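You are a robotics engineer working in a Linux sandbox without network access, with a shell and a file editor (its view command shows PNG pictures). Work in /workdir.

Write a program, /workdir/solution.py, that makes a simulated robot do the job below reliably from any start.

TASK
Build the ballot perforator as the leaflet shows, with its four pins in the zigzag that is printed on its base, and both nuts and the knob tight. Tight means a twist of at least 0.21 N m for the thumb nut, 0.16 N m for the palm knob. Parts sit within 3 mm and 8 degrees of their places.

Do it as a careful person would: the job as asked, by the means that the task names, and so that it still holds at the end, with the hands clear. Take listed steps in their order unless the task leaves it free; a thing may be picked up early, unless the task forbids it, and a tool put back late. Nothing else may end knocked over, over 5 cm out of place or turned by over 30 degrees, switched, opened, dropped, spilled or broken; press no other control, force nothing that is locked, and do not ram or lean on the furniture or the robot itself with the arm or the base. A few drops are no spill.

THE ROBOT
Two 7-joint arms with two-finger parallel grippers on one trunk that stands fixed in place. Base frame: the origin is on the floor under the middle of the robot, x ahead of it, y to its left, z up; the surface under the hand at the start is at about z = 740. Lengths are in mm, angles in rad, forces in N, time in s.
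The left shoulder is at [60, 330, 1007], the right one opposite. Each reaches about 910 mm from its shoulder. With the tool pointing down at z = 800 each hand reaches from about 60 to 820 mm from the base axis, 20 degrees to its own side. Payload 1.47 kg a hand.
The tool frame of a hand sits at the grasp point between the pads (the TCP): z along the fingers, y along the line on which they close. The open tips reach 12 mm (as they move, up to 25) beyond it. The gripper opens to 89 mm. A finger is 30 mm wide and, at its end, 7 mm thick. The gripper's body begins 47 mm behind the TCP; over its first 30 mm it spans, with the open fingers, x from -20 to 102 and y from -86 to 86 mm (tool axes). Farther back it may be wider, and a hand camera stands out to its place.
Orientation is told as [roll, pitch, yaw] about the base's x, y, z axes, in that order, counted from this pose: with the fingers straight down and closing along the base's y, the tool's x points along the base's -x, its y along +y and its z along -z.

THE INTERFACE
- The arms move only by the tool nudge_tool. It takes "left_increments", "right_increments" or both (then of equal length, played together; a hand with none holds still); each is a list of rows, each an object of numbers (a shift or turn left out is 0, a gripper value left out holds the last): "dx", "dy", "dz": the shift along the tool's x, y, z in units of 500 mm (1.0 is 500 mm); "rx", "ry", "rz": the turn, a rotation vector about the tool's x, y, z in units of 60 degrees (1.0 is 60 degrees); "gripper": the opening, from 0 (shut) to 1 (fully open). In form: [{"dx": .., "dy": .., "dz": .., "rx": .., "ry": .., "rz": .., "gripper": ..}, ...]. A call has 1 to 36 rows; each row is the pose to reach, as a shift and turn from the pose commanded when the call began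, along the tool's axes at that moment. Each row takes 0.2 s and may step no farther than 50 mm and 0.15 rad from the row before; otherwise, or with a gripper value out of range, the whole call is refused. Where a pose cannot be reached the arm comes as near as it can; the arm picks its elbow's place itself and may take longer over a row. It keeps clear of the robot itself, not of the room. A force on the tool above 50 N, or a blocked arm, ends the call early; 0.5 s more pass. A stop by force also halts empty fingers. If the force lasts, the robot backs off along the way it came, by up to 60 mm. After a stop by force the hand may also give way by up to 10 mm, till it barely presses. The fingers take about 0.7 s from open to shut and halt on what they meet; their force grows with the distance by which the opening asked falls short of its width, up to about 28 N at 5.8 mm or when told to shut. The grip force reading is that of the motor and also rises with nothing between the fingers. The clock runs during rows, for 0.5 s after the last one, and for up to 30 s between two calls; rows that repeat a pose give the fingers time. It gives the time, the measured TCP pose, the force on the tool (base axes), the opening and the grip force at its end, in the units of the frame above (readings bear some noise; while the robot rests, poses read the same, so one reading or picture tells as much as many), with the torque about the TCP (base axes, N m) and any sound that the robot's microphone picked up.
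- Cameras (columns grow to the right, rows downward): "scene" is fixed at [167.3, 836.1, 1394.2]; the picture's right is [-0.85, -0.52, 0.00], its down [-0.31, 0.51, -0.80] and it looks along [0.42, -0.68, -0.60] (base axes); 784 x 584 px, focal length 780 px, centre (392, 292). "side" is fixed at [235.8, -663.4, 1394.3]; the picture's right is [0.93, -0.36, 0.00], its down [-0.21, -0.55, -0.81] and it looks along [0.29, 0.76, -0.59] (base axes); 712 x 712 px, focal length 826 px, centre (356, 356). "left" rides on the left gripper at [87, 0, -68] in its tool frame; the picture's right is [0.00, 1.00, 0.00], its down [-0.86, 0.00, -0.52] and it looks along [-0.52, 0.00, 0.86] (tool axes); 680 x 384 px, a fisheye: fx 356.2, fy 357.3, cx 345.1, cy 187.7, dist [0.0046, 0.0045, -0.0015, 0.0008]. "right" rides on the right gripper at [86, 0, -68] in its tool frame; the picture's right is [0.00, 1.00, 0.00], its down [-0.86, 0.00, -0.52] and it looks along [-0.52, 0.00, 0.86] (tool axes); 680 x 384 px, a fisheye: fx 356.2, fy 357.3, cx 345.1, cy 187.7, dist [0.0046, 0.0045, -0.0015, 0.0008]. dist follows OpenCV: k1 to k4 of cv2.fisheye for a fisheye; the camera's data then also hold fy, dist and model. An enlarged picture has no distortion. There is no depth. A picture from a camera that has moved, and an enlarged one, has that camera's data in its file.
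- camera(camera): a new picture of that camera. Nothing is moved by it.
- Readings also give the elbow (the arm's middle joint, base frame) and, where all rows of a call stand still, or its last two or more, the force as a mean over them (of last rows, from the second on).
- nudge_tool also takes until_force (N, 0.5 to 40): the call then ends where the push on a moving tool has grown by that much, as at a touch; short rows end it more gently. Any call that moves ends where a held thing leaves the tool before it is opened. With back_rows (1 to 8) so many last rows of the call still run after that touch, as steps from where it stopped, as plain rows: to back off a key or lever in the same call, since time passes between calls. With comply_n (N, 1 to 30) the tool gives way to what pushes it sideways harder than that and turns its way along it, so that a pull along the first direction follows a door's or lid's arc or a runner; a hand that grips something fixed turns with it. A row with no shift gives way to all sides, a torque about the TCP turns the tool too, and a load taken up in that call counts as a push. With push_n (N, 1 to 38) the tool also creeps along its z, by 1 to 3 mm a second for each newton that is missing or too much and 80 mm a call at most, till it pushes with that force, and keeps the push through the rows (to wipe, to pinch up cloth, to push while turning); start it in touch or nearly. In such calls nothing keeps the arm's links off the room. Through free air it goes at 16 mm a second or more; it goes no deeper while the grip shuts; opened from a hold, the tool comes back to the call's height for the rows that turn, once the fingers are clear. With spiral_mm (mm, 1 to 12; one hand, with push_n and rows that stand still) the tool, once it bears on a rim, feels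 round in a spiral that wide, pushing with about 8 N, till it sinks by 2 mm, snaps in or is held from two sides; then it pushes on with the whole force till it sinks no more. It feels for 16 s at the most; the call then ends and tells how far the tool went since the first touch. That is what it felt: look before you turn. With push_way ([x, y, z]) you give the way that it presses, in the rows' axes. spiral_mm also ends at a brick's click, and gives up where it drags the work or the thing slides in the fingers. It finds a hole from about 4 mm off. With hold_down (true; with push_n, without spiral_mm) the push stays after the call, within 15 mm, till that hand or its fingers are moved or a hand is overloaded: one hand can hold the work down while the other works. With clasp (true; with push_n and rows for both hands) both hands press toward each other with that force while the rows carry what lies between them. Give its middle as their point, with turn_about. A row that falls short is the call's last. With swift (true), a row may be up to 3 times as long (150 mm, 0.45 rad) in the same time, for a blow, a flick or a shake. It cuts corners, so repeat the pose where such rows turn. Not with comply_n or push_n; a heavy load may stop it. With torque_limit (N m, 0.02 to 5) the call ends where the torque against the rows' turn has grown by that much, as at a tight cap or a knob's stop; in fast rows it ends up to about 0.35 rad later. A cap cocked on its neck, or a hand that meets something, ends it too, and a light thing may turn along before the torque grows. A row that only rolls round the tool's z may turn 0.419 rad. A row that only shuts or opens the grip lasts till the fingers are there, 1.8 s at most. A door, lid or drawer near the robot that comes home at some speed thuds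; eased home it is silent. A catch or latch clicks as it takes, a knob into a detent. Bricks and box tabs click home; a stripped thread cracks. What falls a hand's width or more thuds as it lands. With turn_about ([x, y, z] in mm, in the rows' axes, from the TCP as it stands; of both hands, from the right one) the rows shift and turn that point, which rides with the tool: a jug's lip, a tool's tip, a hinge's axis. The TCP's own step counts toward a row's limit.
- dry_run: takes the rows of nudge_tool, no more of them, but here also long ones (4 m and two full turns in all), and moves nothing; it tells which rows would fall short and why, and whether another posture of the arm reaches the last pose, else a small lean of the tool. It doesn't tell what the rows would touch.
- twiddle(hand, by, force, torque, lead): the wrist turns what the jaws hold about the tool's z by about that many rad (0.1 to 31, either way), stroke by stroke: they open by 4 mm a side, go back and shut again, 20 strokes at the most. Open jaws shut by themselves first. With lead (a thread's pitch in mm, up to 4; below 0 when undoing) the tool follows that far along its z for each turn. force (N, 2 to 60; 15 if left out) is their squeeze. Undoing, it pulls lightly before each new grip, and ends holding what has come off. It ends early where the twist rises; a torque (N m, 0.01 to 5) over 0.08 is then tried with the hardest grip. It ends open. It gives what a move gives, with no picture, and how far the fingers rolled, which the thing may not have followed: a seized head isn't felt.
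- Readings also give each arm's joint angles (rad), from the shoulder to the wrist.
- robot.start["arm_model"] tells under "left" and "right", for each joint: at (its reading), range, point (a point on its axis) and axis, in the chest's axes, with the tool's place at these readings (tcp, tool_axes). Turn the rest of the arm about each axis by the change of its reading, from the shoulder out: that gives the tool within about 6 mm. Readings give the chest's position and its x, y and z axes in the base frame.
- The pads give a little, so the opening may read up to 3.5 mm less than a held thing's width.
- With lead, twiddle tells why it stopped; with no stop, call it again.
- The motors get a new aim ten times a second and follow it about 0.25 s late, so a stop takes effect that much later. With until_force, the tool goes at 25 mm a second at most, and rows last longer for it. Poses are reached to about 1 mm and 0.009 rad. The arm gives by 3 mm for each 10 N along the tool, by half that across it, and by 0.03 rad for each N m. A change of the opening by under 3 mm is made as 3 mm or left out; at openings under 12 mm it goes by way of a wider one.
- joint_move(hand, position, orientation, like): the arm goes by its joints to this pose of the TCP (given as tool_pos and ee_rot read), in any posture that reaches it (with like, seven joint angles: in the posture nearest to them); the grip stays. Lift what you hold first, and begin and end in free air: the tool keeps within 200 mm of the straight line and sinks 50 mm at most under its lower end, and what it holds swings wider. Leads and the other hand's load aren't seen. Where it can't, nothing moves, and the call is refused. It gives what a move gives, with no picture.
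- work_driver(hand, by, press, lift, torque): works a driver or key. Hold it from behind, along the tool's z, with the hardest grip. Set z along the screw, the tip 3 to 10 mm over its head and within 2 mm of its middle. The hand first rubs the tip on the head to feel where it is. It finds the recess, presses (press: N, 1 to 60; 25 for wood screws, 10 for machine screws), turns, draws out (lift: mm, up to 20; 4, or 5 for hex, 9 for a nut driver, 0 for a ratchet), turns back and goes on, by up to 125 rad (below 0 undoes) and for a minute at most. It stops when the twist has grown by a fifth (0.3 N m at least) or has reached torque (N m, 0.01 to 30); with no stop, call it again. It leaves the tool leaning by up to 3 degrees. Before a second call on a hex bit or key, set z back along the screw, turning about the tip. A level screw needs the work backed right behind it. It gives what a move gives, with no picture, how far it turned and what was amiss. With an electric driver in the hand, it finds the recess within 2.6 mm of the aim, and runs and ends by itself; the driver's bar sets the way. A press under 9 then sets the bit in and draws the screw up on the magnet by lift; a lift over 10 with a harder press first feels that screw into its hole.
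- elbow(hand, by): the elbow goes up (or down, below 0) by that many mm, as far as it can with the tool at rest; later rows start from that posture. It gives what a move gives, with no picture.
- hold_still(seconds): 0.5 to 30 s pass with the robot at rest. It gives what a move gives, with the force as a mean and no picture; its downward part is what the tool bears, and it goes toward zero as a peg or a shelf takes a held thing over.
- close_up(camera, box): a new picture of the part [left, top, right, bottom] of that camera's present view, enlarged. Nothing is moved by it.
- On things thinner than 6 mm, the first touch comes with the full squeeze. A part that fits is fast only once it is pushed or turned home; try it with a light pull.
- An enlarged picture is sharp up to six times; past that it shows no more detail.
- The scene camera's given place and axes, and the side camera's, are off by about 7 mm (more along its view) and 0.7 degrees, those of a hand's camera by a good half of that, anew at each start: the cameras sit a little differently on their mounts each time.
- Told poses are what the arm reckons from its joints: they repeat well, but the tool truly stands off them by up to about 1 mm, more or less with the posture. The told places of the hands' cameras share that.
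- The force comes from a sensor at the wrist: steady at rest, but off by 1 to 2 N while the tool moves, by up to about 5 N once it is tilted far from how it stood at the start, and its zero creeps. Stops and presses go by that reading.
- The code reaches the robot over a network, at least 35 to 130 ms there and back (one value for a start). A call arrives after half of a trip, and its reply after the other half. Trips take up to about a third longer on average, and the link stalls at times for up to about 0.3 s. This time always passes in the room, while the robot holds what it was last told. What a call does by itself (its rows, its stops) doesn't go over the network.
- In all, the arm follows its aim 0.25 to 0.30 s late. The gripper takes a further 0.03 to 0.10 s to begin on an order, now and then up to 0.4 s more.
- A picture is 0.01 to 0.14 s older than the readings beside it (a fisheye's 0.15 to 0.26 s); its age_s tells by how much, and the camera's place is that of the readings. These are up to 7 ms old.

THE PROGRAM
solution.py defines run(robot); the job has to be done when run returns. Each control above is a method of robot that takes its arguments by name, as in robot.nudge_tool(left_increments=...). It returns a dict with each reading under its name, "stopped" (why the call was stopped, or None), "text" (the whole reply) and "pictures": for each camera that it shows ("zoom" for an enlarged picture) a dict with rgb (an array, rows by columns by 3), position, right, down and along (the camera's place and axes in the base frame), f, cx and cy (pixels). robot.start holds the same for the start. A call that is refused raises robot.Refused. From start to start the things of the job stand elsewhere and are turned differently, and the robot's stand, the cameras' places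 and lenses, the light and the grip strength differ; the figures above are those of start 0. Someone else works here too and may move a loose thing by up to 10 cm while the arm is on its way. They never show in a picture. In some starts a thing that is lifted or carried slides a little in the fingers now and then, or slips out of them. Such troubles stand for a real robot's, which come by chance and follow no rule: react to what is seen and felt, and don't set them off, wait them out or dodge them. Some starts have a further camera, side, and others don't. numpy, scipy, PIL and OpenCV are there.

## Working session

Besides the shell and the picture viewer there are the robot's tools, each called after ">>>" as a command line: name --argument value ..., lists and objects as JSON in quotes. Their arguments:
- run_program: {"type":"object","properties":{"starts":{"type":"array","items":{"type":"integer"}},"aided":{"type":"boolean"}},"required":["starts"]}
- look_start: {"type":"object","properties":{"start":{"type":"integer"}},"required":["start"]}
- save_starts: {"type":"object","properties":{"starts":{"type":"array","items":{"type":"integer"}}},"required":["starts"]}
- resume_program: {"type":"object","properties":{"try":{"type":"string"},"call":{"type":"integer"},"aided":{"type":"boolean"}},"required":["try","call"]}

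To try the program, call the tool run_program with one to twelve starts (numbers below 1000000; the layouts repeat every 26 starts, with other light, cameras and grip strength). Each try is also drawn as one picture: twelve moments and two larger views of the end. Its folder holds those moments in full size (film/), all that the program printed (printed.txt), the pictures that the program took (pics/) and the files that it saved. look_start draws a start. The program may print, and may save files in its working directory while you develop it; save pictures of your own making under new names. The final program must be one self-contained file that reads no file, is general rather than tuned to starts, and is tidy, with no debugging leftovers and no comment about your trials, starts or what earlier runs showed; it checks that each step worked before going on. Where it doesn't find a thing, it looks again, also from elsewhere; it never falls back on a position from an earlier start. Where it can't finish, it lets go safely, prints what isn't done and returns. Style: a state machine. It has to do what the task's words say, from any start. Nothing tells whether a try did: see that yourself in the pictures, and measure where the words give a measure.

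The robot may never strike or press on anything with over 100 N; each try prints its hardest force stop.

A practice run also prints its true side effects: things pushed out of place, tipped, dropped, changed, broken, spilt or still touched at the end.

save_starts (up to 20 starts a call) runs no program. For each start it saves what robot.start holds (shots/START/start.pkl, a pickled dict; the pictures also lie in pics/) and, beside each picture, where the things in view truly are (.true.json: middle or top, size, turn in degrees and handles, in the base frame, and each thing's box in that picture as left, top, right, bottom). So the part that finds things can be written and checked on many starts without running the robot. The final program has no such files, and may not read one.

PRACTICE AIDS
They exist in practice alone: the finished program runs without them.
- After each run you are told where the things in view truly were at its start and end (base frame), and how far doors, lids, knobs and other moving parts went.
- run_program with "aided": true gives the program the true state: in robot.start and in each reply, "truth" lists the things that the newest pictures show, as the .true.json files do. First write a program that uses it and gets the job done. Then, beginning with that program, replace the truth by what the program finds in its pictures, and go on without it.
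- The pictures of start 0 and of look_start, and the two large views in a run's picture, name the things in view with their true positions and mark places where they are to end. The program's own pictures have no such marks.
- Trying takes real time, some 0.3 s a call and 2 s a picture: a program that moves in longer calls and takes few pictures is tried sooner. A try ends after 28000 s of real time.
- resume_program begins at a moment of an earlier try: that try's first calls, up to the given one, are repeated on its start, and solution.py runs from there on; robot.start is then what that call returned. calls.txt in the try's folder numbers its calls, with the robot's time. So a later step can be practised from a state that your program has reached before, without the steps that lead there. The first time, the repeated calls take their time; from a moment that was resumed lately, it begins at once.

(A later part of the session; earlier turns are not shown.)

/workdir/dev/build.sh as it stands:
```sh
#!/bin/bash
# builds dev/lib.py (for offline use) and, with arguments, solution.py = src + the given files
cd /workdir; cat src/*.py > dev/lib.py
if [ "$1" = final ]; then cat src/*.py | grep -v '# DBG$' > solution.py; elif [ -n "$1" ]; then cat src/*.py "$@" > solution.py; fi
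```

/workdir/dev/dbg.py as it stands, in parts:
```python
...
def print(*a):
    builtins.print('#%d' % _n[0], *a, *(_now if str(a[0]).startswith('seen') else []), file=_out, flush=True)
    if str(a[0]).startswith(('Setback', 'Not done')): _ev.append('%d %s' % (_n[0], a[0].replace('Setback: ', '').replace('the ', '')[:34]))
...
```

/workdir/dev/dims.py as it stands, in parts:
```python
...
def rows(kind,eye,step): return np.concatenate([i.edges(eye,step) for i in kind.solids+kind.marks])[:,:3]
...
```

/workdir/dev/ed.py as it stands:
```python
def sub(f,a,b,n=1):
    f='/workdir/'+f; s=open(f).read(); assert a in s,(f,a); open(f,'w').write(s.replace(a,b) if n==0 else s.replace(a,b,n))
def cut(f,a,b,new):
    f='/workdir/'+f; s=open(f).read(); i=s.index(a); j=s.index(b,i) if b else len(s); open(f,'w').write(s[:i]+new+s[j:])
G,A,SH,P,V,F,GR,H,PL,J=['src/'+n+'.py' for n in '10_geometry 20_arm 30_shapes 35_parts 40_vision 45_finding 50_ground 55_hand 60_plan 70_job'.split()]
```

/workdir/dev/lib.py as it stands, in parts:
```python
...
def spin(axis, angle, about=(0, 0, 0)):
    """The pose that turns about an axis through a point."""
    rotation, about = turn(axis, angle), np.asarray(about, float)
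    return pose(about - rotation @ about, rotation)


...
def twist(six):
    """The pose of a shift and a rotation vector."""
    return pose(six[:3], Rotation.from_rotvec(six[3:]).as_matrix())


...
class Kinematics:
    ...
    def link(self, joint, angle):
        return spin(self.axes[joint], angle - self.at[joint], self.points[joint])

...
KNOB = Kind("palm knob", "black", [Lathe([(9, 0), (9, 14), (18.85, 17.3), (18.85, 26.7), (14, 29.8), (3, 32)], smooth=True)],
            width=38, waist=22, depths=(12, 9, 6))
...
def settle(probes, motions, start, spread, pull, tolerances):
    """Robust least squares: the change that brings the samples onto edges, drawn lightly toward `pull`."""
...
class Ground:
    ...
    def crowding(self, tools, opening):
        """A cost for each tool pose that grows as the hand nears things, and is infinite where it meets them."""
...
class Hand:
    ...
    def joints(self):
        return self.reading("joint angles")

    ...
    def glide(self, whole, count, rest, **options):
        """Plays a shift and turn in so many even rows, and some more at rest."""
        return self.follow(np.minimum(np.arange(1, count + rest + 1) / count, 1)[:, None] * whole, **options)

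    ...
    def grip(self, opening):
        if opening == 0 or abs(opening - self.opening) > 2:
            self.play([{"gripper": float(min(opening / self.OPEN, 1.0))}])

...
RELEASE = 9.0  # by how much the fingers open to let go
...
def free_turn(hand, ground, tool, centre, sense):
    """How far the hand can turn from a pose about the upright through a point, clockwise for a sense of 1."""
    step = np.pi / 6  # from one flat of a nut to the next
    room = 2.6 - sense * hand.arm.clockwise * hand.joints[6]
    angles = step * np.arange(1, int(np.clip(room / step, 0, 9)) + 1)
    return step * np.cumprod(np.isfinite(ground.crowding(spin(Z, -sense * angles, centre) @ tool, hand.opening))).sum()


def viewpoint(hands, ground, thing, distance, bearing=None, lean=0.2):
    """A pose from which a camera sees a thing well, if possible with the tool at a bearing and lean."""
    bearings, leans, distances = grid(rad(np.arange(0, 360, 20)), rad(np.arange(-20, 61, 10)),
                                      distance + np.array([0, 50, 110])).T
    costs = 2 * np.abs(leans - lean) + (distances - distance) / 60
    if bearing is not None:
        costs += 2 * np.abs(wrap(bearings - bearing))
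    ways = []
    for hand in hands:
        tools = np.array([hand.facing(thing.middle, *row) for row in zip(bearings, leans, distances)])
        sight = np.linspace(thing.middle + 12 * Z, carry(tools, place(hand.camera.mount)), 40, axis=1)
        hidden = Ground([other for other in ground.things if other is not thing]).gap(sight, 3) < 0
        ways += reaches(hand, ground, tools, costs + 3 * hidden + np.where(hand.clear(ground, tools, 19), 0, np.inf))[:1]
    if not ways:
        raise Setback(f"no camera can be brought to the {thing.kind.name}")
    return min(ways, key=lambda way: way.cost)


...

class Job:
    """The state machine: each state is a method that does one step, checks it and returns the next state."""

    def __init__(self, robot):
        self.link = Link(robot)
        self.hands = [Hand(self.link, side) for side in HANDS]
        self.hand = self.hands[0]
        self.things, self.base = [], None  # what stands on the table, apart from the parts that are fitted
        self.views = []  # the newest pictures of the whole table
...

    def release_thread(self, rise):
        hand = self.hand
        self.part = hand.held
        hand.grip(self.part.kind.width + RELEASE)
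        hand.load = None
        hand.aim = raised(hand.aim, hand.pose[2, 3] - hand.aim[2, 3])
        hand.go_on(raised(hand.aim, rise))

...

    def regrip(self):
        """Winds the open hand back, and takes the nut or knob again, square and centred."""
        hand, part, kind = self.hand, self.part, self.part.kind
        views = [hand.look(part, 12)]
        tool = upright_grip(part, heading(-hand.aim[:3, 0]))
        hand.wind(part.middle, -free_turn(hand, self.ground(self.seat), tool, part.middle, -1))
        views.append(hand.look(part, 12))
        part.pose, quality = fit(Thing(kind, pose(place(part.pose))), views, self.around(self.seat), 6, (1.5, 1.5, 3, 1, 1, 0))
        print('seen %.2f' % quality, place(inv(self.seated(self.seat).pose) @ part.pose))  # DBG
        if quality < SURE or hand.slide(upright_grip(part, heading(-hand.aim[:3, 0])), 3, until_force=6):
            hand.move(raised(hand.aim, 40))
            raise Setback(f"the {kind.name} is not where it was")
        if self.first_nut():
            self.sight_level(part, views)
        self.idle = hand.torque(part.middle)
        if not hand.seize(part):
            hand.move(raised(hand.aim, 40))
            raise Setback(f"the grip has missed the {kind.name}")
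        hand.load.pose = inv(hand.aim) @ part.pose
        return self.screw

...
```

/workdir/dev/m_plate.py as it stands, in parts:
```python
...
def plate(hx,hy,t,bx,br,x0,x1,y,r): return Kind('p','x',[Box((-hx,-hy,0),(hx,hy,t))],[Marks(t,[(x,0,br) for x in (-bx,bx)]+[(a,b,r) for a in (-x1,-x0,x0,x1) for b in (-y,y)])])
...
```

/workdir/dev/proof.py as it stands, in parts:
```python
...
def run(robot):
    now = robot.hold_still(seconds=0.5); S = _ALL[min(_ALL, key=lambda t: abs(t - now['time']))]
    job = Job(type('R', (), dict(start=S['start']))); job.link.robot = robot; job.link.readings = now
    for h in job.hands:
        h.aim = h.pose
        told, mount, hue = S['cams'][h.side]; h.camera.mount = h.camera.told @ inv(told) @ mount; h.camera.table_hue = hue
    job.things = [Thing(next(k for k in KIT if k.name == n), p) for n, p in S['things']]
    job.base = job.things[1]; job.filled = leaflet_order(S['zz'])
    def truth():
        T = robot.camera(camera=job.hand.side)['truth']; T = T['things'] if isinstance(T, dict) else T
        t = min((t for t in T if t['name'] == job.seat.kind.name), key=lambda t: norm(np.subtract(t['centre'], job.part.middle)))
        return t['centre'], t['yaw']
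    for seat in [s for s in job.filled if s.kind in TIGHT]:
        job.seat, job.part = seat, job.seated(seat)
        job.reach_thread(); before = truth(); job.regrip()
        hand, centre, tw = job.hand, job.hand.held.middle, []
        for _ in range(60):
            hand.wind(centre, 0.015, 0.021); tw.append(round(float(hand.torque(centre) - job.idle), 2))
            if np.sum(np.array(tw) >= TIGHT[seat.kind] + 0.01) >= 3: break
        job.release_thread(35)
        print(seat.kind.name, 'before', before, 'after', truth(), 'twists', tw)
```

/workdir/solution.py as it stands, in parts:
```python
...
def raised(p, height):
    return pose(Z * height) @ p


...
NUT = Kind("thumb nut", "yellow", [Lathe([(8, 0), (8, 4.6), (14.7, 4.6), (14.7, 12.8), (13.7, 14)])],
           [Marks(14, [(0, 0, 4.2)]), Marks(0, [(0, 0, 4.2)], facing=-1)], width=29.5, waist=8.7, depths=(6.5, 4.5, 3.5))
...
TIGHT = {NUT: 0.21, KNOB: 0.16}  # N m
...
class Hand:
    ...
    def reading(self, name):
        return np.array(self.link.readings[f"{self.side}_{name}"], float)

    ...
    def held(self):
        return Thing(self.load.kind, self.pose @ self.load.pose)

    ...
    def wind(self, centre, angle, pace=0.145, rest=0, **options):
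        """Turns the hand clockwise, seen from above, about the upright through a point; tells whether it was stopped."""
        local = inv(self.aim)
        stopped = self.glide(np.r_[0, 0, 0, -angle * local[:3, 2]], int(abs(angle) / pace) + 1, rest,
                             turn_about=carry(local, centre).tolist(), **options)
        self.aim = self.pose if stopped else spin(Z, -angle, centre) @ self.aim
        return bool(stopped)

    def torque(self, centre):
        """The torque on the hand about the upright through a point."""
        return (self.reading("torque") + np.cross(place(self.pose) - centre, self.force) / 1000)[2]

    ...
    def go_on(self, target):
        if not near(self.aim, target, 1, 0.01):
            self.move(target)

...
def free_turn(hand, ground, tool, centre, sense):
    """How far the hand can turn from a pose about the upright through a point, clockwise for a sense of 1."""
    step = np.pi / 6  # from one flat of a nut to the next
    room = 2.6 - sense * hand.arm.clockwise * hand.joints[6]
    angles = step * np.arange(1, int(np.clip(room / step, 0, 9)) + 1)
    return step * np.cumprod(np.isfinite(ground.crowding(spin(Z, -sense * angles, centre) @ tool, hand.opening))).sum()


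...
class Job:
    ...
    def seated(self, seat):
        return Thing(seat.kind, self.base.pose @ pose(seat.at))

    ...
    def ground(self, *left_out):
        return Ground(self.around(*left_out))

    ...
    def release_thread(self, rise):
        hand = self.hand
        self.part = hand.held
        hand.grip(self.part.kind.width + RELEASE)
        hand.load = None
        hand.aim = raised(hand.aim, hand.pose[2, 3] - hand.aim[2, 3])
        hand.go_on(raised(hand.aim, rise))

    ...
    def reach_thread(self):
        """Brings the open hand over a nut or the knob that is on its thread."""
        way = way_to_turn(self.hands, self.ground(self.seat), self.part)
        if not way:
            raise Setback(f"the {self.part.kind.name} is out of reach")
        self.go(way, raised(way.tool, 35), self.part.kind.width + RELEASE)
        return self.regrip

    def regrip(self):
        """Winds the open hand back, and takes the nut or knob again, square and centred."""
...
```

```bash
cd /workdir && python3 - <<'E'
s=open('dev/proof.py').read()
head=s[:s.index("    for seat in [s for s in job.filled if s.kind in TIGHT]:")]
open('dev/proof_head.py','w').write(head)
open('dev/proof2.py','w').write(head+'''    nuts = [s for s in job.filled if s.kind is NUT]
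    for seat, passes in ((nuts[1], 4), (nuts[0], 1)):
        job.seat, job.part = seat, job.seated(seat)
        job.reach_thread(); print('start', truth())
        for _ in range(passes):
            job.regrip()
            hand, centre, tw, w = job.hand, job.hand.held.middle, [], []
            for _ in np.arange(0, min(free_turn(hand, job.ground(seat), hand.aim, centre, 1) + 0.2, 2.2), 0.06):
                hand.wind(centre, 0.06, 0.021); tw.append(round(100 * float(hand.torque(centre) - job.idle))); w.append(round(10 * hand.reading('grip_width')) % 100)
            job.release_thread(0)
            print(*tw); print('   w', *w); print('   hand turned %d' % np.degrees(0.06 * len(tw)), truth())
        hand.go_on(raised(hand.aim, 40))
''')
E
cat final_047.py dev/proof2.py > solution.py; grep -n "^import\|^from" solution.py
```

```text
8:import functools
9:import itertools
10:import time
11:from dataclasses import dataclass, field
13:import cv2
14:import numpy as np
15:from scipy import ndimage
16:from scipy.spatial.transform import Rotation
2135:import pickle, base64
```

>>> resume_program --try "048_start30026" --call 944 --aided true

```text
start 30026: the program ran to its end; ended at 1952 s after 230 calls; force stops 0; side effects: none; picture: runs/051_start30026/film.png
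truly, at the start (base frame, mm): perforator base middle [584.0, 134.0, 792.0], turned -84.0 degrees; die plate middle [508.0, 419.0, 756.0], turned -91.0 degrees; guide plate middle [710.0, 474.0, 745.0], turned -101.0 degrees; pin plate middle [443.0, -199.0, 744.0], turned -159.0 degrees; press plate middle [611.0, -60.0, 760.0], turned 166.0 degrees; marking pin middle [696.0, 339.0, 745.0], turned -156.0 degrees; marking pin middle [682.0, 129.0, 745.0], turned -44.0 degrees; marking pin middle [517.0, 267.0, 745.0], turned 114.0 degrees; marking pin middle [409.0, 27.0, 745.0], turned -62.0 degrees; buffer sleeve middle [412.0, 285.0, 750.0], turned -35.0 degrees; buffer sleeve middle [579.0, 272.0, 750.0], turned 123.0 degrees; thumb nut middle [784.0, -35.0, 747.0], turned 21.0 degrees; thumb nut middle [589.0, -249.0, 747.0], turned -118.0 degrees; palm knob middle [752.0, -153.0, 756.0], turned -65.0 degrees; plate rest middle [553.0, 419.0, 746.0], turned -91.0 degrees; plate rest middle [612.0, -99.0, 746.0], turned -79.0 degrees
truly, at the end (base frame, mm): perforator base middle [584.0, 134.0, 792.0], turned -84.0 degrees; die plate middle [584.0, 134.0, 764.0], turned -84.0 degrees; guide plate middle [584.0, 135.0, 773.0], turned -84.0 degrees; pin plate middle [584.0, 135.0, 802.0], turned -84.0 degrees; press plate middle [584.0, 134.0, 828.0], turned -85.0 degrees; marking pin middle [599.0, 126.0, 795.0], turned 163.0 degrees; buffer sleeve middle [578.0, 196.0, 788.0], turned -31.0 degrees; thumb nut middle [577.0, 196.0, 834.0], turned -111.0 degrees; thumb nut middle [590.0, 73.0, 835.0], turned -150.0 degrees; palm knob middle [583.0, 134.0, 844.0], turned 50.0 degrees; pin block middle [730.0, 140.0, 755.0], turned -90.0 degrees; plate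 rest middle [553.0, 419.0, 746.0], turned -91.0 degrees; plate rest middle [613.0, -95.0, 746.0], turned -79.0 degrees; leaflet middle [926.0, 124.0, 873.0], turned -89.0 degrees
start ([590.0, 73.0, 836.0], -37.0)
21 25 21 18 16 11 3 20 24 27 29 26 24 21 23 19 17 12 6 13 21 25 32 30 27 22 22 21 14 10 4 23 29 28 32 16 20
   w 96 0 0 0 96 96 91 88 91 91 91 96 96 96 0 0 0 96 96 91 88 91 91 96 96 0 0 0 96 96 91 88 91 91 96 96 96
   hand turned 127 ([590.0, 73.0, 836.0], -72.0)
19 23 18 14 9 4 21 24 28 28 26 24 25 19 16 14 3 16 24 27 30 28 23 22 17 16 12 2 18 25 32 25 23 30 18 19 13
   w 0 0 0 96 96 91 88 91 91 96 96 96 0 0 0 96 96 91 91 91 91 96 96 0 0 0 96 91 91 91 91 96 96 0 0 0 0
   hand turned 127 ([590.0, 73.0, 835.0], -100.0)
14 5 20 24 29 33 26 27 26 22 19 16 6 18 24 33 32 28 25 22 18 20 16 9 13 26 37 43 24 26 27 20 18 13 4 20 31
   w 96 91 91 91 91 91 96 96 0 0 0 96 96 91 88 91 96 96 96 0 0 0 96 96 91 88 91 91 96 96 0 0 0 96 91 88 91
   hand turned 127 ([590.0, 73.0, 835.0], -124.0)
35 25 26 21 23 20 17 11 3 22 27 32 38 27 23 21 19 13 8 12 24 30 32 26 26 23 19 17 13 4 21 29 29 24 25 25 24
   w 91 96 96 0 0 0 0 96 91 88 91 91 96 96 0 0 0 96 96 91 88 91 96 96 96 0 0 0 96 91 88 91 91 96 96 0 0
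   hand turned 127 ([590.0, 73.0, 835.0], -150.0)
start ([577.0, 196.0, 834.0], -111.0)
9 29 42 32 30 22 17 14 4 14 34 41 31 28 20 17 11 1 20 41 35 29 23 21 14 12 0 25 38 32 29 21 18 13 7 11 32
   w 91 88 91 96 0 0 0 96 96 91 91 96 96 0 0 0 96 91 88 91 96 96 0 0 96 96 91 88 91 96 0 0 0 96 96 91 88
   hand turned 127 ([577.0, 196.0, 834.0], -111.0)
```

```bash
cd /workdir && cp final_047.py solution.py
cat > dev/nuts.py <<'E'
import pickle,glob,re,numpy as np,sys
for d in sorted(glob.glob('/workdir/runs/04[34]_*')):
    T=pickle.load(open(d+'/dbg.pkl','rb'))['truth']
    log=open(d+'/log.txt').read().split('\n')
    tw=[(int(l.split()[0][1:]),float(l.split()[4])) for l in log if re.match(r'#\d+ twist ',l)]
    groups={}
    for n,t in T:
        if t['name']=='thumb nut' and 830<t['centre'][2]<848:
            k=next((k for k in groups if np.hypot(k[0]-t['centre'][0],k[1]-t['centre'][1])<10),tuple(t['centre'][:2]))
            groups.setdefault(k,[]).append((n,t['centre'][2],t['yaw']))
    print(d[-14:])
    for k,g in groups.items():
        if len(g)<10: continue
        tot=0;rows=[(g[0][0],g[0][1],0)]
        for (n0,z0,y0),(n,z,y) in zip(g,g[1:]):
            dy=(y0-y+20)%360-20
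            tot+=dy
            if dy or z!=z0: rows.append((n,z,tot))
        R=np.array(rows,float); c=(R[:,1]+R[:,2]/360*1.25)[2:]; z0=(c.max()+c.min())/2
        print('   start %.2f +-%.2f'%(z0,0.5-np.ptp(c)/2),' '.join('%d:%.2f'%(n,z0-a/360*1.25) for n,z,a in rows[-6:]))
E
python3 dev/nuts.py; awk '/    def sight_level/{f=1} f{print; n++} n>14{exit}' solution.py; grep -n "slack" src/*.py | cut -c1-170; awk '/    def recover/{f=1} f{print; n++} n>22{exit}' solution.py; grep -n "^PATIENCE\|^TIGHT\|^THREAD" solution.py
```

```text
043_start23001
   start 841.08 +-0.08 692:836.09 706:835.40 744:835.40 758:835.40 772:835.40 837:835.02
   start 841.42 +-0.08 786:836.42 793:835.58 800:834.75 819:834.08 837:834.08 857:834.08
043_start23004
   start 841.33 +-0.17 621:838.83 628:838.00 635:837.16 642:836.33 656:835.72 782:835.25
   start 841.08 +-0.08 709:836.92 716:836.08 723:835.25 730:834.42 753:833.91 816:833.90
043_start23008
   start 841.13 +-0.03 658:836.97 665:836.14 675:835.53 807:835.17 836:835.17 909:835.18
   start 841.41 +-0.08 744:837.25 751:836.42 758:835.58 765:834.75 785:834.20 836:834.19
043_start23015
   start 841.32 +-0.16 996:834.94 1003:834.95 1010:834.96 1017:834.96 1024:834.97 1031:834.98
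   start 841.10 +-0.03 881:835.47 888:834.53 906:834.11 939:834.11 964:834.11 1017:834.11
043_start23016
   start 841.19 +-0.08 598:836.91 612:836.14 644:836.14 724:836.14 748:835.95 766:835.95
   start 841.41 +-0.03 686:836.41 693:835.47 700:834.53 724:833.84 748:833.85 766:833.84
043_start23019
   start 841.12 +-0.05 907:835.14 914:835.14 921:835.15 935:835.15 942:835.15 949:835.16
   start 841.42 +-0.08 799:835.58 806:834.75 837:834.22 862:834.23 882:834.22 900:834.22
043_start23021
   start 841.08 +-0.08 618:838.58 625:837.75 632:836.92 639:836.08 649:835.78 792:834.89
   start 841.55 +-0.17 708:838.73 715:837.79 722:836.86 729:835.91 736:834.98 757:834.33
043_start30008
   start 841.08 +-0.09 586:836.92 593:836.09 608:835.81 712:835.81 810:835.34 1028:835.34
   start 841.55 +-0.17 810:834.25 855:834.24 876:834.24 921:834.24 966:834.23 1042:834.23
044_start10012
   start 841.09 +-0.08 489:838.58 496:837.75 503:836.92 510:836.08 524:835.84 745:835.36
   start 841.42 +-0.08 611:835.58 618:834.75 647:834.13 696:834.06 745:834.06 797:834.06
044_start11011
   start 841.36 +-0.19 441:838.86 448:838.03 455:837.10 462:836.16 474:835.31 641:834.69
   start 841.17 +--0.00 547:837.01 554:836.18 561:835.24 594:834.50 641:834.50 675:834.50
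044_start11013
   start 841.37 +-0.13 533:835.63 654:835.64 695:835.31 740:835.32 791:835.33 809:835.33
   start 841.22 +-0.03 606:836.53 613:835.59 620:834.66 654:833.94 740:833.94 791:833.94
044_start11022
   start 841.08 +-0.08 554:836.92 561:836.08 568:835.25 580:835.17 717:835.17 766:834.68
   start 841.48 +-0.03 649:837.31 656:836.47 663:835.64 670:834.81 717:834.53 820:834.53
044_start21016
   start 841.44 +-0.06 592:836.44 599:835.60 611:835.58 754:835.57 784:835.56 833:834.99
   start 841.09 +-0.08 717:836.91 724:836.08 731:835.25 752:834.30 754:834.29 784:834.27
044_start22007
   start 841.08 +-0.08 478:837.75 485:836.92 492:836.08 502:835.78 665:835.01 714:834.80
   start 841.57 +-0.19 568:837.81 575:836.88 582:835.93 589:835.00 620:834.31 665:834.31
044_start30008
   start 841.08 +-0.08 430:836.92 437:836.09 452:835.63 660:835.29 709:835.22 793:835.22
   start 841.55 +-0.17 521:836.86 528:835.92 535:834.98 564:834.33 615:834.27 660:834.27
/044_start9016
   start 841.39 +-0.07 589:836.43 596:835.59 610:835.57 825:835.24 872:835.18 1007:835.18
   start 841.08 +-0.08 677:835.25 684:834.42 729:833.99 780:833.93 1007:833.93 1059:833.92
    def sight_level(self, part, views):
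        """Measures how high the press plate lies under a nut, as the arm's own heights vary with its posture."""
        plate, others = self.anchor(KNOB)
        where, quality = fit(plate, views, [*others, part], 6, (1.5, 1.5, 2.5, 0, 0, 0.5))
        if quality > SURE:
            self.base.pose = raised(self.base.pose, where[2, 3] - plate.pose[2, 3])

    def sight_part(self, views):
        """The part that pictures show in or above the seat in hand, and its support."""
        kind, home = self.seat.kind, self.seated(self.seat).pose
        spread = (0.7, 0.7, 4, 1, 2, 0.5)
        where, quality = best_fit(fit(Thing(kind, raised(home, height)), views, self.around(self.seat), 8, spread, home[:3, :3])
                                  for height in np.arange(0, self.seat.lead_in, 8))
        return Thing(kind, where), quality * (where[2, 3] > home[2, 3] - 5.5)  # what lies lower is the plate below

src/40_vision.py:206:            slack = np.diag((ARM_ERROR * (1 + (misses[k] / tolerance) ** 2)) ** -2.0)
src/40_vision.py:207:            sums -= sums[:, :6] @ np.linalg.solve(sums[:6, :6] + slack, sums[:6])
src/45_finding.py:137:def measure(thing, views, others, slack):
src/45_finding.py:139:    kind, yaw = thing.kind, 100 * slack / thing.kind.size
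src/45_finding.py:141:        where, quality = fit(thing, views, others, 3 * slack, slack * np.array([1, 1, 1.2, 2.2, 1, 0.8]), thing.pose[:3, :3])
src/45_finding.py:146:    return fit(thing, views, others, 3 * slack, (slack, slack, 0.3, 0, 0, yaw))
src/45_finding.py:161:def presence(thing, views, others, slack=1.5):
src/45_finding.py:163:    return max((measure(thing, [view], others, slack)[1] for view in best_views(thing, views, others, 3)), default=0)
src/45_finding.py:187:            slack = 2.5 if kind.round else 5
src/45_finding.py:188:            fits = [measure(Thing(kind, guess), chosen, known, slack) for guess in guesses(kind, where)]
src/45_finding.py:244:    def refit(where, slack):
src/45_finding.py:245:        return fit(Thing(kind, where), views, others, 2.5 * slack, slack * spread, where[:3, :3])
src/70_job.py:47:        self.slack = []  # the filled seats whose nuts have yet to be tightened
src/70_job.py:343:        if self.slack and kind is not NUT:
src/70_job.py:344:            self.seat, self.part = self.slack[0], self.seated(self.slack[0])
src/70_job.py:619:        if seat in self.slack:
src/70_job.py:620:            self.slack.remove(seat)
src/70_job.py:625:            self.slack += [seat] if seat.kind is NUT else []
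src/70_job.py:647:        undone = [f"{seat.kind.name} not tightened" for seat in self.slack]
    def recover(self):
        """After a setback: finds out how things stand."""
        self.withdraw()
        if not self.open_seats:
            return self.survey
        if self.hand.load:
            return self.inspect
        return self.check_seat if self.seat else self.search

    # ------------------------------------------------------------------ states: taking a part

    def plan(self, part, hands):
        """The best way to take a part, and its cost with what has to follow."""
        ground = self.ground(part)
        return best_take(ways_to_take(hands, ground, part), ground, part, self.goals(part))

    def choose(self):
        if not self.open_seats:
            return None
        kind, self.seat = self.open_seats[0].kind, None
        if self.slack and kind is not NUT:
            self.seat, self.part = self.slack[0], self.seated(self.slack[0])
            return self.reach_thread
371:TIGHT = {NUT: 0.21, KNOB: 0.16}  # N m
1495:PATIENCE = 12  # setbacks and detours that one part may take
1496:THREAD_FOOT = 86.0  # where the posts widen below their thread
1497:THREAD_PITCH = 1.25
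```

```bash
cd /workdir && grep -n -B2 -A6 "^class Seat" src/70_job.py; sed -n 1,22p src/70_job.py; sed -n 563,650p src/70_job.py; grep -n "np.pi / 6" src/*.py; cat dev/ed.py; sed -n 1,18p src/$(ls src | head -1)
```

```text
10-
11-@dataclass(eq=False)
12:class Seat:
13-    """Where a part belongs, in the base's frame, and how far above that it meets its post or hole."""
14-    kind: Kind
15-    at: tuple
16-    lead_in: float
17-
18-
# ---------------------------------------------------------------------------------------------- the job

KIT = {LEAFLET: 1, BASE: 1, GUIDE: 1, CARRIER: 1, PRESS: 1, DIE: 1, BLOCK: 1, REST: 2, KNOB: 1, NUT: 2, SLEEVE: 2, PIN: 4}
SURVEY = {"left": ((430, 540), (600, 540), (770, 540), (760, 340), (600, 340), (430, 340), (430, 140), (600, 140), (750, 140)),
          "right": ((430, -270), (600, -270), (780, -270), (770, -60), (600, -60), (430, -60))}
PATIENCE = 12  # setbacks and detours that one part may take
THREAD_FOOT = 86.0  # where the posts widen below their thread
THREAD_PITCH = 1.25


@dataclass(eq=False)
class Seat:
    """Where a part belongs, in the base's frame, and how far above that it meets its post or hole."""
    kind: Kind
    at: tuple
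    lead_in: float


def leaflet_order(zigzag):
    def on_posts(kind, height, places=(0,)):
        return [Seat(kind, (x, 0, height), POST_TOP - height) for x in places]

        return self.screw

    def screw(self):
        """One stroke. One nut alone would tip the press plate, so the first is only run down till it nearly touches."""
        hand, seat, kind = self.hand, self.seat, self.seat.kind
        part = Thing(kind, hand.aim @ hand.load.pose)
        angle = free_turn(hand, self.ground(seat), hand.aim, part.middle, 1)
        to_seat = max(self.height(part) - 0.5, 0.02) * 2 * np.pi / THREAD_PITCH
        snug = to_seat < angle and self.first_nut()
        stopped = hand.wind(part.middle, to_seat if snug else angle, push_n=3, torque_limit=0.8 * TIGHT[kind])
        print('twist %.2f' % (hand.torque(part.middle) - self.idle), 'angle %.1f' % angle, 'height %.1f' % self.height(hand.held))  # DBG
        hand.check_load()
        self.attempts += 0.1 + angle / 40
        if stopped and not snug:
            return self.tighten
        self.release_thread(40 * snug)
        return self.done if snug else self.regrip

    def tighten(self):
        """Turns on in small steps till the twist stays far over the mark, or is over it and the fingers can give no more."""
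        hand, kind, centre, ground = self.hand, self.seat.kind, self.hand.held.middle, self.ground(self.seat)
        twists = np.zeros(1)  # in multiples of the mark
        if kind is NUT:  # its twist grows over a long way
            hand.wind(centre, min(free_turn(hand, ground, hand.aim, centre, 1) / 2 + 0.1, 1.6), torque_limit=2.4 * TIGHT[NUT])
        for _ in np.arange(0, min(free_turn(hand, ground, hand.aim, centre, 1) + 0.2, 2.2), 0.06):
            hand.wind(centre, 0.06, 0.021)
            twists = np.append(twists, (hand.torque(centre) - self.idle) / TIGHT[kind])
            if np.sum(twists > 1.4) >= (6 if kind is NUT else 20) or twists[-1] > 2.5:
                print('TIGHT', *['%.2f' % t for t in twists[1:] * TIGHT[kind]], 'height %.1f' % self.height(hand.held))  # DBG
                return self.check_thread
            if len(twists) > 9 and twists.max() < 0.5:
                break
        slipped = np.max(np.maximum.accumulate(twists) - twists) > 0.9
        if np.sum(twists > 1.12) >= (3 if slipped else 15):
            print('TIGHT', *['%.2f' % t for t in twists[1:] * TIGHT[kind]], 'height %.1f' % self.height(hand.held))  # DBG
            return self.check_thread
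        print('twists', *['%.2f' % t for t in twists[1:] * TIGHT[kind]])  # DBG
        self.release_thread(0)
        return self.regrip

    def check_thread(self):
        """A part that is tight above its seat has bound, and is wound back."""
        hand, seat, centre = self.hand, self.seat, self.hand.held.middle
        bound = self.height(hand.held) > 3.5
        if bound:
            hand.wind(centre, -free_turn(hand, self.ground(seat), hand.aim, centre, -1))
        self.release_thread(40)
        if bound:
            raise Setback(f"the {seat.kind.name} binds above its seat")
        return self.done

    # ------------------------------------------------------------------ states: ending

    def done(self):
        """Ticks off a seat. Once both nuts are on, each of them is tightened once more."""
        seat, self.seat, self.attempts, self.detours, self.blanks = self.seat, None, 0, 0, []
        if seat in self.slack:
            self.slack.remove(seat)
        else:
            print(f"Fitted: {seat.kind.name}.")
            self.open_seats.remove(seat)
            self.filled.append(seat)
            self.slack += [seat] if seat.kind is NUT else []
        return self.choose

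    def empty_hand(self):
        hand = self.hand
        self.withdraw()
        if hand.load:
            goal = table_goal(self.ground(), hand.load.kind, hand.held.pose, 0)
            self.leave = way_to_leave(hand, self.ground(), hand.load, goal)
            if self.leave:
                self.lay_down()
            else:
                hand.slide(raised(hand.aim, TABLE - hand.held.middle[2]), 5, until_force=4)
                self.let_go(STANDOFF)

    def finish(self):
        """Lets go safely, takes the hands clear and tells what is not done."""
        for step in [self.empty_hand] + [functools.partial(hand.park, self.ground()) for hand in self.hands]:
            try:
                step()
            except Setback as setback:
                print(f"Setback: {setback}.")
        undone = [f"{seat.kind.name} not tightened" for seat in self.slack]
        undone += [f"{seat.kind.name} not fitted" for seat in self.open_seats]
        if undone or not self.filled:
            print(f"Not done: {', '.join(undone) or 'nothing is fitted'}.")
src/60_plan.py:222:    step = np.pi / 6  # from one flat of a nut to the next
def sub(f,a,b,n=1):
    f='/workdir/'+f; s=open(f).read(); assert a in s,(f,a); open(f,'w').write(s.replace(a,b) if n==0 else s.replace(a,b,n))
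def cut(f,a,b,new):
    f='/workdir/'+f; s=open(f).read(); i=s.index(a); j=s.index(b,i) if b else len(s); open(f,'w').write(s[:i]+new+s[j:])
G,A,SH,P,V,F,GR,H,PL,J=['src/'+n+'.py' for n in '10_geometry 20_arm 30_shapes 35_parts 40_vision 45_finding 50_ground 55_hand 60_plan 70_job'.split()]
"""Builds the ballot perforator: three plates, two sleeves, four pins, press plate, two nuts and the knob.

The hand cameras are calibrated on the base, the parts are found by colour and measured by fitting their
outlines, and every grip is planned against a model of the arms and of what stands on the table.
A state machine (class Job, at the end) takes the parts in the leaflet's order and checks each step.
Lengths are in mm, angles in rad; a pose is a 4 x 4 matrix.
"""
import functools
import itertools
import time
from dataclasses import dataclass, field

import cv2
import numpy as np
from scipy import ndimage
from scipy.spatial.transform import Rotation
```

```bash
cd /workdir && cp -r src src_047 2>/dev/null; cd dev && cat > tmp.py <<'E'
from ed import *
import glob
HEAD='src/'+sorted(glob.glob('/workdir/src/*.py'))[0].split('/')[-1]
sub(HEAD,"from scipy import ndimage\n","from scipy import ndimage, signal\n")
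sub(P,"TIGHT = {NUT: 0.21, KNOB: 0.16}  # N m\n","TIGHT = {NUT: 0.21, KNOB: 0.16}  # N m\nFLAT = np.pi / 6  # the turn from one flat of a nut to the next\n")
cut(PL,"    step = np.pi / 6","\n\ndef viewpoint",'''    room = 2.6 - sense * hand.arm.clockwise * hand.joints[6]
    angles = FLAT * np.arange(1, int(np.clip(room / FLAT, 0, 9)) + 1)
    return FLAT * np.cumprod(np.isfinite(ground.crowding(spin(Z, -sense * angles, centre) @ tool, hand.opening))).sum()
''')
sub(J,"THREAD_PITCH = 1.25\n","THREAD_PITCH = 1.25\nTWIST_STEP = 0.06  # the turn between two readings of the twist\n")
sub(J,"class Job:",'''def is_tight(kind, twists):
    """Judges readings of the twist, in multiples of the mark. A nut has to stand still while the fingers skip over two flats."""
    if twists[-1] > 2.5:
        return True
    if kind is KNOB:
        return np.sum(twists > 1.4) >= 15
    skips = signal.find_peaks(-twists, prominence=0.7, distance=7)[0][-3:]
    return len(skips) == 3 and np.ptp(skips) * TWIST_STEP < 2.2 * FLAT and twists.max() > 1.1


class Job:''')
sub(J,"        self.slack = []  # the filled seats whose nuts have yet to be tightened\n",
"        self.slack = []  # the filled seats whose nuts have yet to be turned, in order\n        self.easings = [4 * FLAT, 2 * FLAT, FLAT]  # how far the nuts are wound back in turn before they are tightened\n")
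sub(J,'''    def regrip(self):
        """Winds the open hand back, and takes the nut or knob again, square and centred."""''','''    def regrip(self, sense=1):
        """Winds the open hand against the sense of the next turn, and takes the nut or knob again, square and centred."""''')
sub(J,"hand.wind(part.middle, -free_turn(hand, self.ground(self.seat), tool, part.middle, -1))","hand.wind(part.middle, -sense * free_turn(hand, self.ground(self.seat), tool, part.middle, -sense))")
sub(J,"        return self.screw\n\n    def screw","        return self.screw if sense > 0 else self.ease\n\n    def screw")
sub(J,"            return self.tighten\n","            return self.settle if self.slack and self.easings else self.tighten\n")
cut(J,"    def tighten(self):","    def check_thread",'''    def settle(self):
        """Makes sure that a nut bears on the press plate."""
        bears = any(np.sum(twists > 0.6) >= 3 for twists in self.feel_twist())
        self.release_thread(0)
        return functools.partial(self.regrip, -1 if bears else 1)

    def ease(self):
        """Winds a nut back a little, so that the other can bring the press plate level: on a tipped plate one stays slack."""
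        hand, centre = self.hand, self.hand.held.middle
        hand.wind(centre, -min(self.easings.pop(0), free_turn(hand, self.ground(self.seat), hand.aim, centre, -1)))
        return self.check_thread

    def tighten(self):
        hand, kind, centre, ground = self.hand, self.seat.kind, self.hand.held.middle, self.ground(self.seat)
        if kind is NUT:  # its twist grows over a long way
            hand.wind(centre, min(free_turn(hand, ground, hand.aim, centre, 1) / 2 + 0.1, 1.6), torque_limit=2.4 * TIGHT[NUT])
        for twists in self.feel_twist():
            if is_tight(kind, twists):
                print(f"The {kind.name} stands a twist of {twists.max() * TIGHT[kind]:.2f} N m.")
                return self.check_thread
        self.release_thread(0)
        return self.regrip

''')
sub(J,"    def release_thread(self, rise):",'''    def feel_twist(self):
        """Turns on in small steps unless the part runs free; yields after each the twists so far, in multiples of the mark."""
        hand, centre, twists = self.hand, self.hand.held.middle, np.zeros(1)
        for _ in np.arange(0, free_turn(hand, self.ground(self.seat), hand.aim, centre, 1) + 0.2, TWIST_STEP):
            hand.wind(centre, TWIST_STEP, 0.021)
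            twists = np.append(twists, (hand.torque(centre) - self.idle) / TIGHT[self.seat.kind])
            self.felt = twists * TIGHT[self.seat.kind]  # DBG
            yield twists
            if len(twists) > 9 and twists.max() < 0.5:
                break

    def release_thread(self, rise):
        if len(getattr(self, 'felt', [])): print('twists', *(100 * self.felt[1:]).round().astype(int)); self.felt = []  # DBG''')
sub(J,"Ticks off a seat. Once both nuts are on, each of them is tightened once more.","Ticks off a seat. Once both nuts are on, each of them has two more turns.")
sub(J,"            self.slack += [seat] if seat.kind is NUT else []\n","            if seat.kind is NUT:\n                self.slack = 2 * [*self.slack, seat] if self.slack else [seat]\n")
sub(J,'not tightened" for seat in self.slack]','not tightened" for seat in set(self.slack)]')
E
python3 tmp.py && cd .. && dev/build.sh && python3 - <<'E'
head=open('/workdir/dev/proof_head.py').read()
open('/workdir/dev/proof3.py','w').write(head+'''    B, A = [s for s in job.filled if s.kind is NUT]
    job.seat, job.part = A, job.seated(A)
    job.reach_thread(); job.regrip(-1); hand = job.hand
    hand.wind(hand.held.middle, -free_turn(hand, job.ground(A), hand.aim, hand.held.middle, -1)); job.release_thread(40); print('A undone', truth())
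    job.slack = [B, A, B, A, B]; job.open_seats = [job.filled[-1]]
    state = job.choose
    while job.slack and job.attempts < 1.5:
        name = getattr(state, '__name__', 'regrip back')
        if name in ('done', 'regrip', 'regrip back'): print('A' if job.seat is A else 'B', name, truth()[0][2], truth()[1], round(job.link.readings['time']))
        state = state()
    for seat in (A, B):
        job.seat, job.part = seat, job.seated(seat)
        job.reach_thread(); before = truth(); job.regrip()
        hand, centre, tw = job.hand, job.hand.held.middle, []
        for _ in range(50):
            hand.wind(centre, 0.015, 0.021); tw.append(round(100 * float(hand.torque(centre) - job.idle)))
            if np.sum(np.array(tw) >= 27) >= 3: break
        job.release_thread(35)
        print('proof', before, truth(), *tw)
''')
E
cat dev/lib.py dev/proof3.py > solution.py; cd dev; python3 - <<'E'
from lib import *
import glob,re
rows=[l.split(None,2)[2].split('height')[0] for d in sorted(glob.glob('/workdir/runs/044*')) for l in open(d+'/log.txt') if re.match(r'#\d+ (TIGHT|twists)',l)]
rows=[np.array(r.split(),float) for r in rows]+[np.array(r.split(),float)/100 for r in ["21 25 21 18 16 11 3 20 24 27 29 26 24 21 23 19 17 12 6 13 21 25 32 30 27 22 22 21 14 10 4 23 29 28 32 16 20","19 23 18 14 9 4 21 24 28 28 26 24 25 19 16 14 3 16 24 27 30 28 23 22 17 16 12 2 18 25 32 25 23 30 18 19 13","14 5 20 24 29 33 26 27 26 22 19 16 6 18 24 33 32 28 25 22 18 20 16 9 13 26 37 43 24 26 27 20 18 13 4 20 31","35 25 26 21 23 20 17 11 3 22 27 32 38 27 23 21 19 13 8 12 24 30 32 26 26 23 19 17 13 4 21 29 29 24 25 25 24","9 29 42 32 30 22 17 14 4 14 34 41 31 28 20 17 11 1 20 41 35 29 23 21 14 12 0 25 38 32 29 21 18 13 7 11 32"]]
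print([(len(r),next((k for k in range(1,len(r)+1) if is_tight(NUT,np.r_[0,r[:k]]/0.21)),None)) for r in rows if len(r)>25])
E
```

```text
[(37, None), (37, None), (37, 25), (37, None), (29, None), (37, 25), (37, 30), (37, None), (37, None), (37, 22), (37, None), (36, 26), (37, None), (37, None), (37, 29), (37, None), (37, None), (37, 25), (37, None), (37, None), (37, None), (37, None), (37, 26), (37, 26), (37, None), (37, 26), (37, None), (37, None), (37, None), (37, None), (37, 28)]
```

>>> resume_program --try "048_start30026" --call 944 --aided true

```text
start 30026: the program ran to its end; ended at 2350 s after 530 calls; force stops 0; side effects: none; picture: runs/052_start30026/film.png
truly, at the start (base frame, mm): perforator base middle [584.0, 134.0, 792.0], turned -84.0 degrees; die plate middle [508.0, 419.0, 756.0], turned -91.0 degrees; guide plate middle [710.0, 474.0, 745.0], turned -101.0 degrees; pin plate middle [443.0, -199.0, 744.0], turned -159.0 degrees; press plate middle [611.0, -60.0, 760.0], turned 166.0 degrees; marking pin middle [696.0, 339.0, 745.0], turned -156.0 degrees; marking pin middle [682.0, 129.0, 745.0], turned -44.0 degrees; marking pin middle [517.0, 267.0, 745.0], turned 114.0 degrees; marking pin middle [409.0, 27.0, 745.0], turned -62.0 degrees; buffer sleeve middle [412.0, 285.0, 750.0], turned -35.0 degrees; buffer sleeve middle [579.0, 272.0, 750.0], turned 123.0 degrees; thumb nut middle [784.0, -35.0, 747.0], turned 21.0 degrees; thumb nut middle [589.0, -249.0, 747.0], turned -118.0 degrees; palm knob middle [752.0, -153.0, 756.0], turned -65.0 degrees; plate rest middle [553.0, 419.0, 746.0], turned -91.0 degrees; plate rest middle [612.0, -99.0, 746.0], turned -79.0 degrees
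truly, at the end (base frame, mm): perforator base middle [584.0, 135.0, 792.0], turned -84.0 degrees; die plate middle [584.0, 134.0, 764.0], turned -85.0 degrees; guide plate middle [584.0, 135.0, 773.0], turned -84.0 degrees; pin plate middle [584.0, 135.0, 802.0], turned -84.0 degrees; press plate middle [584.0, 134.0, 828.0], turned -85.0 degrees; buffer sleeve middle [578.0, 196.0, 788.0], turned -31.0 degrees; thumb nut middle [577.0, 196.0, 834.0], turned -114.0 degrees; thumb nut middle [590.0, 73.0, 835.0], turned 144.0 degrees; palm knob middle [583.0, 134.0, 844.0], turned 49.0 degrees; pin block middle [730.0, 140.0, 755.0], turned -90.0 degrees; plate rest middle [553.0, 419.0, 746.0], turned -91.0 degrees; plate rest middle [613.0, -95.0, 746.0], turned -79.0 degrees; leaflet middle [926.0, 124.0, 873.0], turned -89.0 degrees
757]
twist -0.08 angle 4.7 height 0.7
twists 15 13 14
A regrip back 837.0 -147.0 1754
seen 0.76 [0.26795799 0.8762376  0.81042976]
A done 837.0 -87.0 1768
B regrip 834.0 -108.0 1772
seen 0.76 [ 0.54917694 -0.64062218 -1.5428851 ]
twist -0.14 angle 4.7 height -1.7
twists 30 43 32
B regrip back 834.0 -112.0 1789
seen 0.77 [ 0.580401   -0.7092723  -1.48967079]
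B done 834.0 -110.0 1802
A regrip 837.0 -87.0 1804
seen 0.77 [0.08818039 0.73451496 1.4799621 ]
twist -0.10 angle 4.2 height 1.3
twists 17 18 16 18 18 19 17 21 19 19 18 18 20 17 17 18 21 21 18 18 19 20 18 19 23 22 20 20 18 19 22 19 21 21 21 22 20 21 21 23 20 20 15 11 16 14 11
A regrip 836.0 54.0 1877
seen 0.76 [0.19033384 0.51594809 0.48162431]
twist -0.16 angle 4.2 height 1.0
twists 25 22 23 19 20 17 14 3 15 21 15 27 29 35 24 22 20 17 17 15 9 13 18 25 32 30 15 22 21 20 17 16 10 2 17 20 27 26 24 23 22 19 18 16 14 4 19
A regrip 836.0 -51.0 1950
seen 0.74 [0.58978997 0.66651436 0.6290024 ]
twist -0.09 angle 4.7 height 0.4
twists 21 29 36 30 34 26 23 20 18 10 3 17 23 27 34 26 24 24 19 20 16 9 4 15 25 27 29 26 30 23 21 18 14 8 6 22 25 29 30 28 26 23 17 14 9 13 21 30 29 35 26 21 20 18 16 10
A regrip 835.0 -101.0 2033
seen 0.76 [0.217298   0.30096563 0.11571162]
twist -0.08 angle 4.2 height -0.3
twists 22 29 34 31 23 26 20 18 15 4 13 26 38 31 26 25 22 22 19 14 7 12 25 33 29 27 24 20 18 12 7 14 21 30 28 22 23 17 20 17 8 3 20 26 30 35 30
A regrip 835.0 -136.0 2105
seen 0.76 [ 0.52605204  0.41931076 -0.04638546]
twist -0.10 angle 4.7 height -0.9
twists 24 21 20 16 10 3 25 31 31 29 27 24 20 20 14 4 18 31 30 27 29 27 20 20 14 8 11 24 35 34 29 24 24 18 17 8 12 24 27 34 11 4 11 29 5 32 30 -6 23 2 17 -6 34 30 12 22
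A regrip 835.0 154.0 2188
seen 0.77 [ 0.24847925  0.08381794 -0.24156028]
twist -0.18 angle 4.2 height -1.0
The thumb nut stands a twist of 0.34 N m.
twists 19 14 7 17 24 29 30 28 26 22 10 11 3 22 31 33 28 30 24 17 13 10 5 30 34 32 26 25 21 15 12 1 20
A done 835.0 145.0 2245
B regrip 834.0 -114.0 2247
seen 0.75 [ 0.75686201 -0.39153364 -1.21735714]
twist -0.02 angle 4.7 height -1.8
The thumb nut stands a twist of 0.42 N m.
twists 37 28 24 22 15 8 1 26 41 34 28 22 17 15 9 0 31 42 32 29 24 19 10 4 18 31
B done 834.0 -114.0 2296
seen 0.74 [ 0.13184845  0.4160005  -0.33265161]
proof ([590.0, 73.0, 835.0], 145.0) ([590.0, 73.0, 835.0], 144.0) 23 29 26 27 28
seen 0.76 [ 0.46855176 -0.45373935 -1.21244214]
proof ([577.0, 196.0, 834.0], -114.0) ([577.0, 196.0, 834.0], -114.0) 10 12 7 4 -1 4 4 10 16 21 17 34 37 42
```

```bash
cd /workdir
cd dev && cat > tmp.py <<'E'
from ed import *
sub(J,"        self.slack = []  # the filled seats whose nuts have yet to be turned, in order\n        self.easings = [4 * FLAT, 2 * FLAT, FLAT]  # how far the nuts are wound back in turn before they are tightened\n","        self.slack = []  # the filled seats whose nuts have yet to be tightened\n")
sub(J,"self.settle if self.slack and self.easings else","self.settle if self.slack and seat not in self.slack else")
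sub(J,"min(self.easings.pop(0), free_turn","min(4 * FLAT, free_turn")
sub(J,"Makes sure that a nut bears on the press plate.","Makes sure that the second nut bears on the press plate.")
sub(J,"Winds a nut back a little, so that the other can bring the press plate level: on a tipped plate one stays slack.","Winds the second nut back a little, so that the first can bring the press plate level.")
sub(J,"Ticks off a seat. Once both nuts are on, each of them has two more turns.","Ticks off a seat. The nuts are tightened once both are on.")
sub(J,"            if seat.kind is NUT:\n                self.slack = 2 * [*self.slack, seat] if self.slack else [seat]\n","            self.slack += [seat] if seat.kind is NUT else []\n")
sub(J,'not tightened" for seat in set(self.slack)]','not tightened" for seat in self.slack]')
E
python3 tmp.py && cd .. && dev/build.sh && python3 - <<'E'
head=open('/workdir/dev/proof_head.py').read()
open('/workdir/dev/proof4.py','w').write(head+'''    B, A = [s for s in job.filled if s.kind is NUT]
    job.seat, job.part = A, job.seated(A)
    job.reach_thread(); job.regrip(); hand = job.hand
    angle = min(free_turn(hand, job.ground(A), hand.aim, hand.held.middle, 1), 8 * FLAT)
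    for k in range(6):
        stopped = hand.glide(np.r_[0, 0, 0, 0, 0, angle], int(angle / 0.41) + 1, 0); hand.aim = hand.aim @ twist(np.r_[0, 0, 0, 0, 0, angle])
        hand.grip(NUT.width + RELEASE); print(round(angle, 1), stopped, truth())
        if stopped: break
        hand.glide(np.r_[0, 0, 0, 0, 0, -angle], int(angle / 0.41) + 1, 0); hand.aim = hand.aim @ twist(np.r_[0, 0, 0, 0, 0, -angle])
        hand.grip(0)
    hand.grip(NUT.width + RELEASE)
''')
E
cat dev/lib.py dev/proof4.py > solution.py; grep -n "^RELEASE" solution.py
```

```text
1250:RELEASE = 9.0  # by how much the fingers open to let go
```

>>> resume_program --try "048_start30026" --call 944 --aided true

```text
start 30026: the program ran to its end; ended at 1737 s after 39 calls; force stops 0; side effects: none; picture: runs/053_start30026/film.png
truly, at the start (base frame, mm): perforator base middle [584.0, 134.0, 792.0], turned -84.0 degrees; die plate middle [508.0, 419.0, 756.0], turned -91.0 degrees; guide plate middle [710.0, 474.0, 745.0], turned -101.0 degrees; pin plate middle [443.0, -199.0, 744.0], turned -159.0 degrees; press plate middle [611.0, -60.0, 760.0], turned 166.0 degrees; marking pin middle [696.0, 339.0, 745.0], turned -156.0 degrees; marking pin middle [682.0, 129.0, 745.0], turned -44.0 degrees; marking pin middle [517.0, 267.0, 745.0], turned 114.0 degrees; marking pin middle [409.0, 27.0, 745.0], turned -62.0 degrees; buffer sleeve middle [412.0, 285.0, 750.0], turned -35.0 degrees; buffer sleeve middle [579.0, 272.0, 750.0], turned 123.0 degrees; thumb nut middle [784.0, -35.0, 747.0], turned 21.0 degrees; thumb nut middle [589.0, -249.0, 747.0], turned -118.0 degrees; palm knob middle [752.0, -153.0, 756.0], turned -65.0 degrees; plate rest middle [553.0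, 419.0, 746.0], turned -91.0 degrees; plate rest middle [612.0, -99.0, 746.0], turned -79.0 degrees
truly, at the end (base frame, mm): perforator base middle [584.0, 134.0, 792.0], turned -84.0 degrees; die plate middle [584.0, 134.0, 764.0], turned -84.0 degrees; guide plate middle [584.0, 135.0, 773.0], turned -84.0 degrees; pin plate middle [584.0, 135.0, 802.0], turned -84.0 degrees; press plate middle [583.0, 134.0, 828.0], turned -85.0 degrees; buffer sleeve middle [590.0, 73.0, 788.0], turned 99.0 degrees; thumb nut middle [577.0, 196.0, 834.0], turned -111.0 degrees; thumb nut middle [590.0, 73.0, 836.0], turned -60.0 degrees; palm knob middle [583.0, 134.0, 844.0], turned 50.0 degrees; pin block middle [730.0, 140.0, 755.0], turned -90.0 degrees; plate rest middle [613.0, -95.0, 746.0], turned -79.0 degrees; leaflet middle [926.0, 124.0, 873.0], turned -89.0 degrees; plate rest middle [553.0, 419.0, 746.0], turned -91.0 degrees
seen 0.73 [0.35955129 0.60901138 0.49351833]
4.2 None ([590.0, 73.0, 836.0], -42.0)
4.2 None ([590.0, 73.0, 836.0], -46.0)
4.2 None ([590.0, 73.0, 836.0], -48.0)
4.2 None ([590.0, 73.0, 836.0], -53.0)
4.2 None ([590.0, 73.0, 836.0], -56.0)
4.2 None ([590.0, 73.0, 836.0], -60.0)
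```

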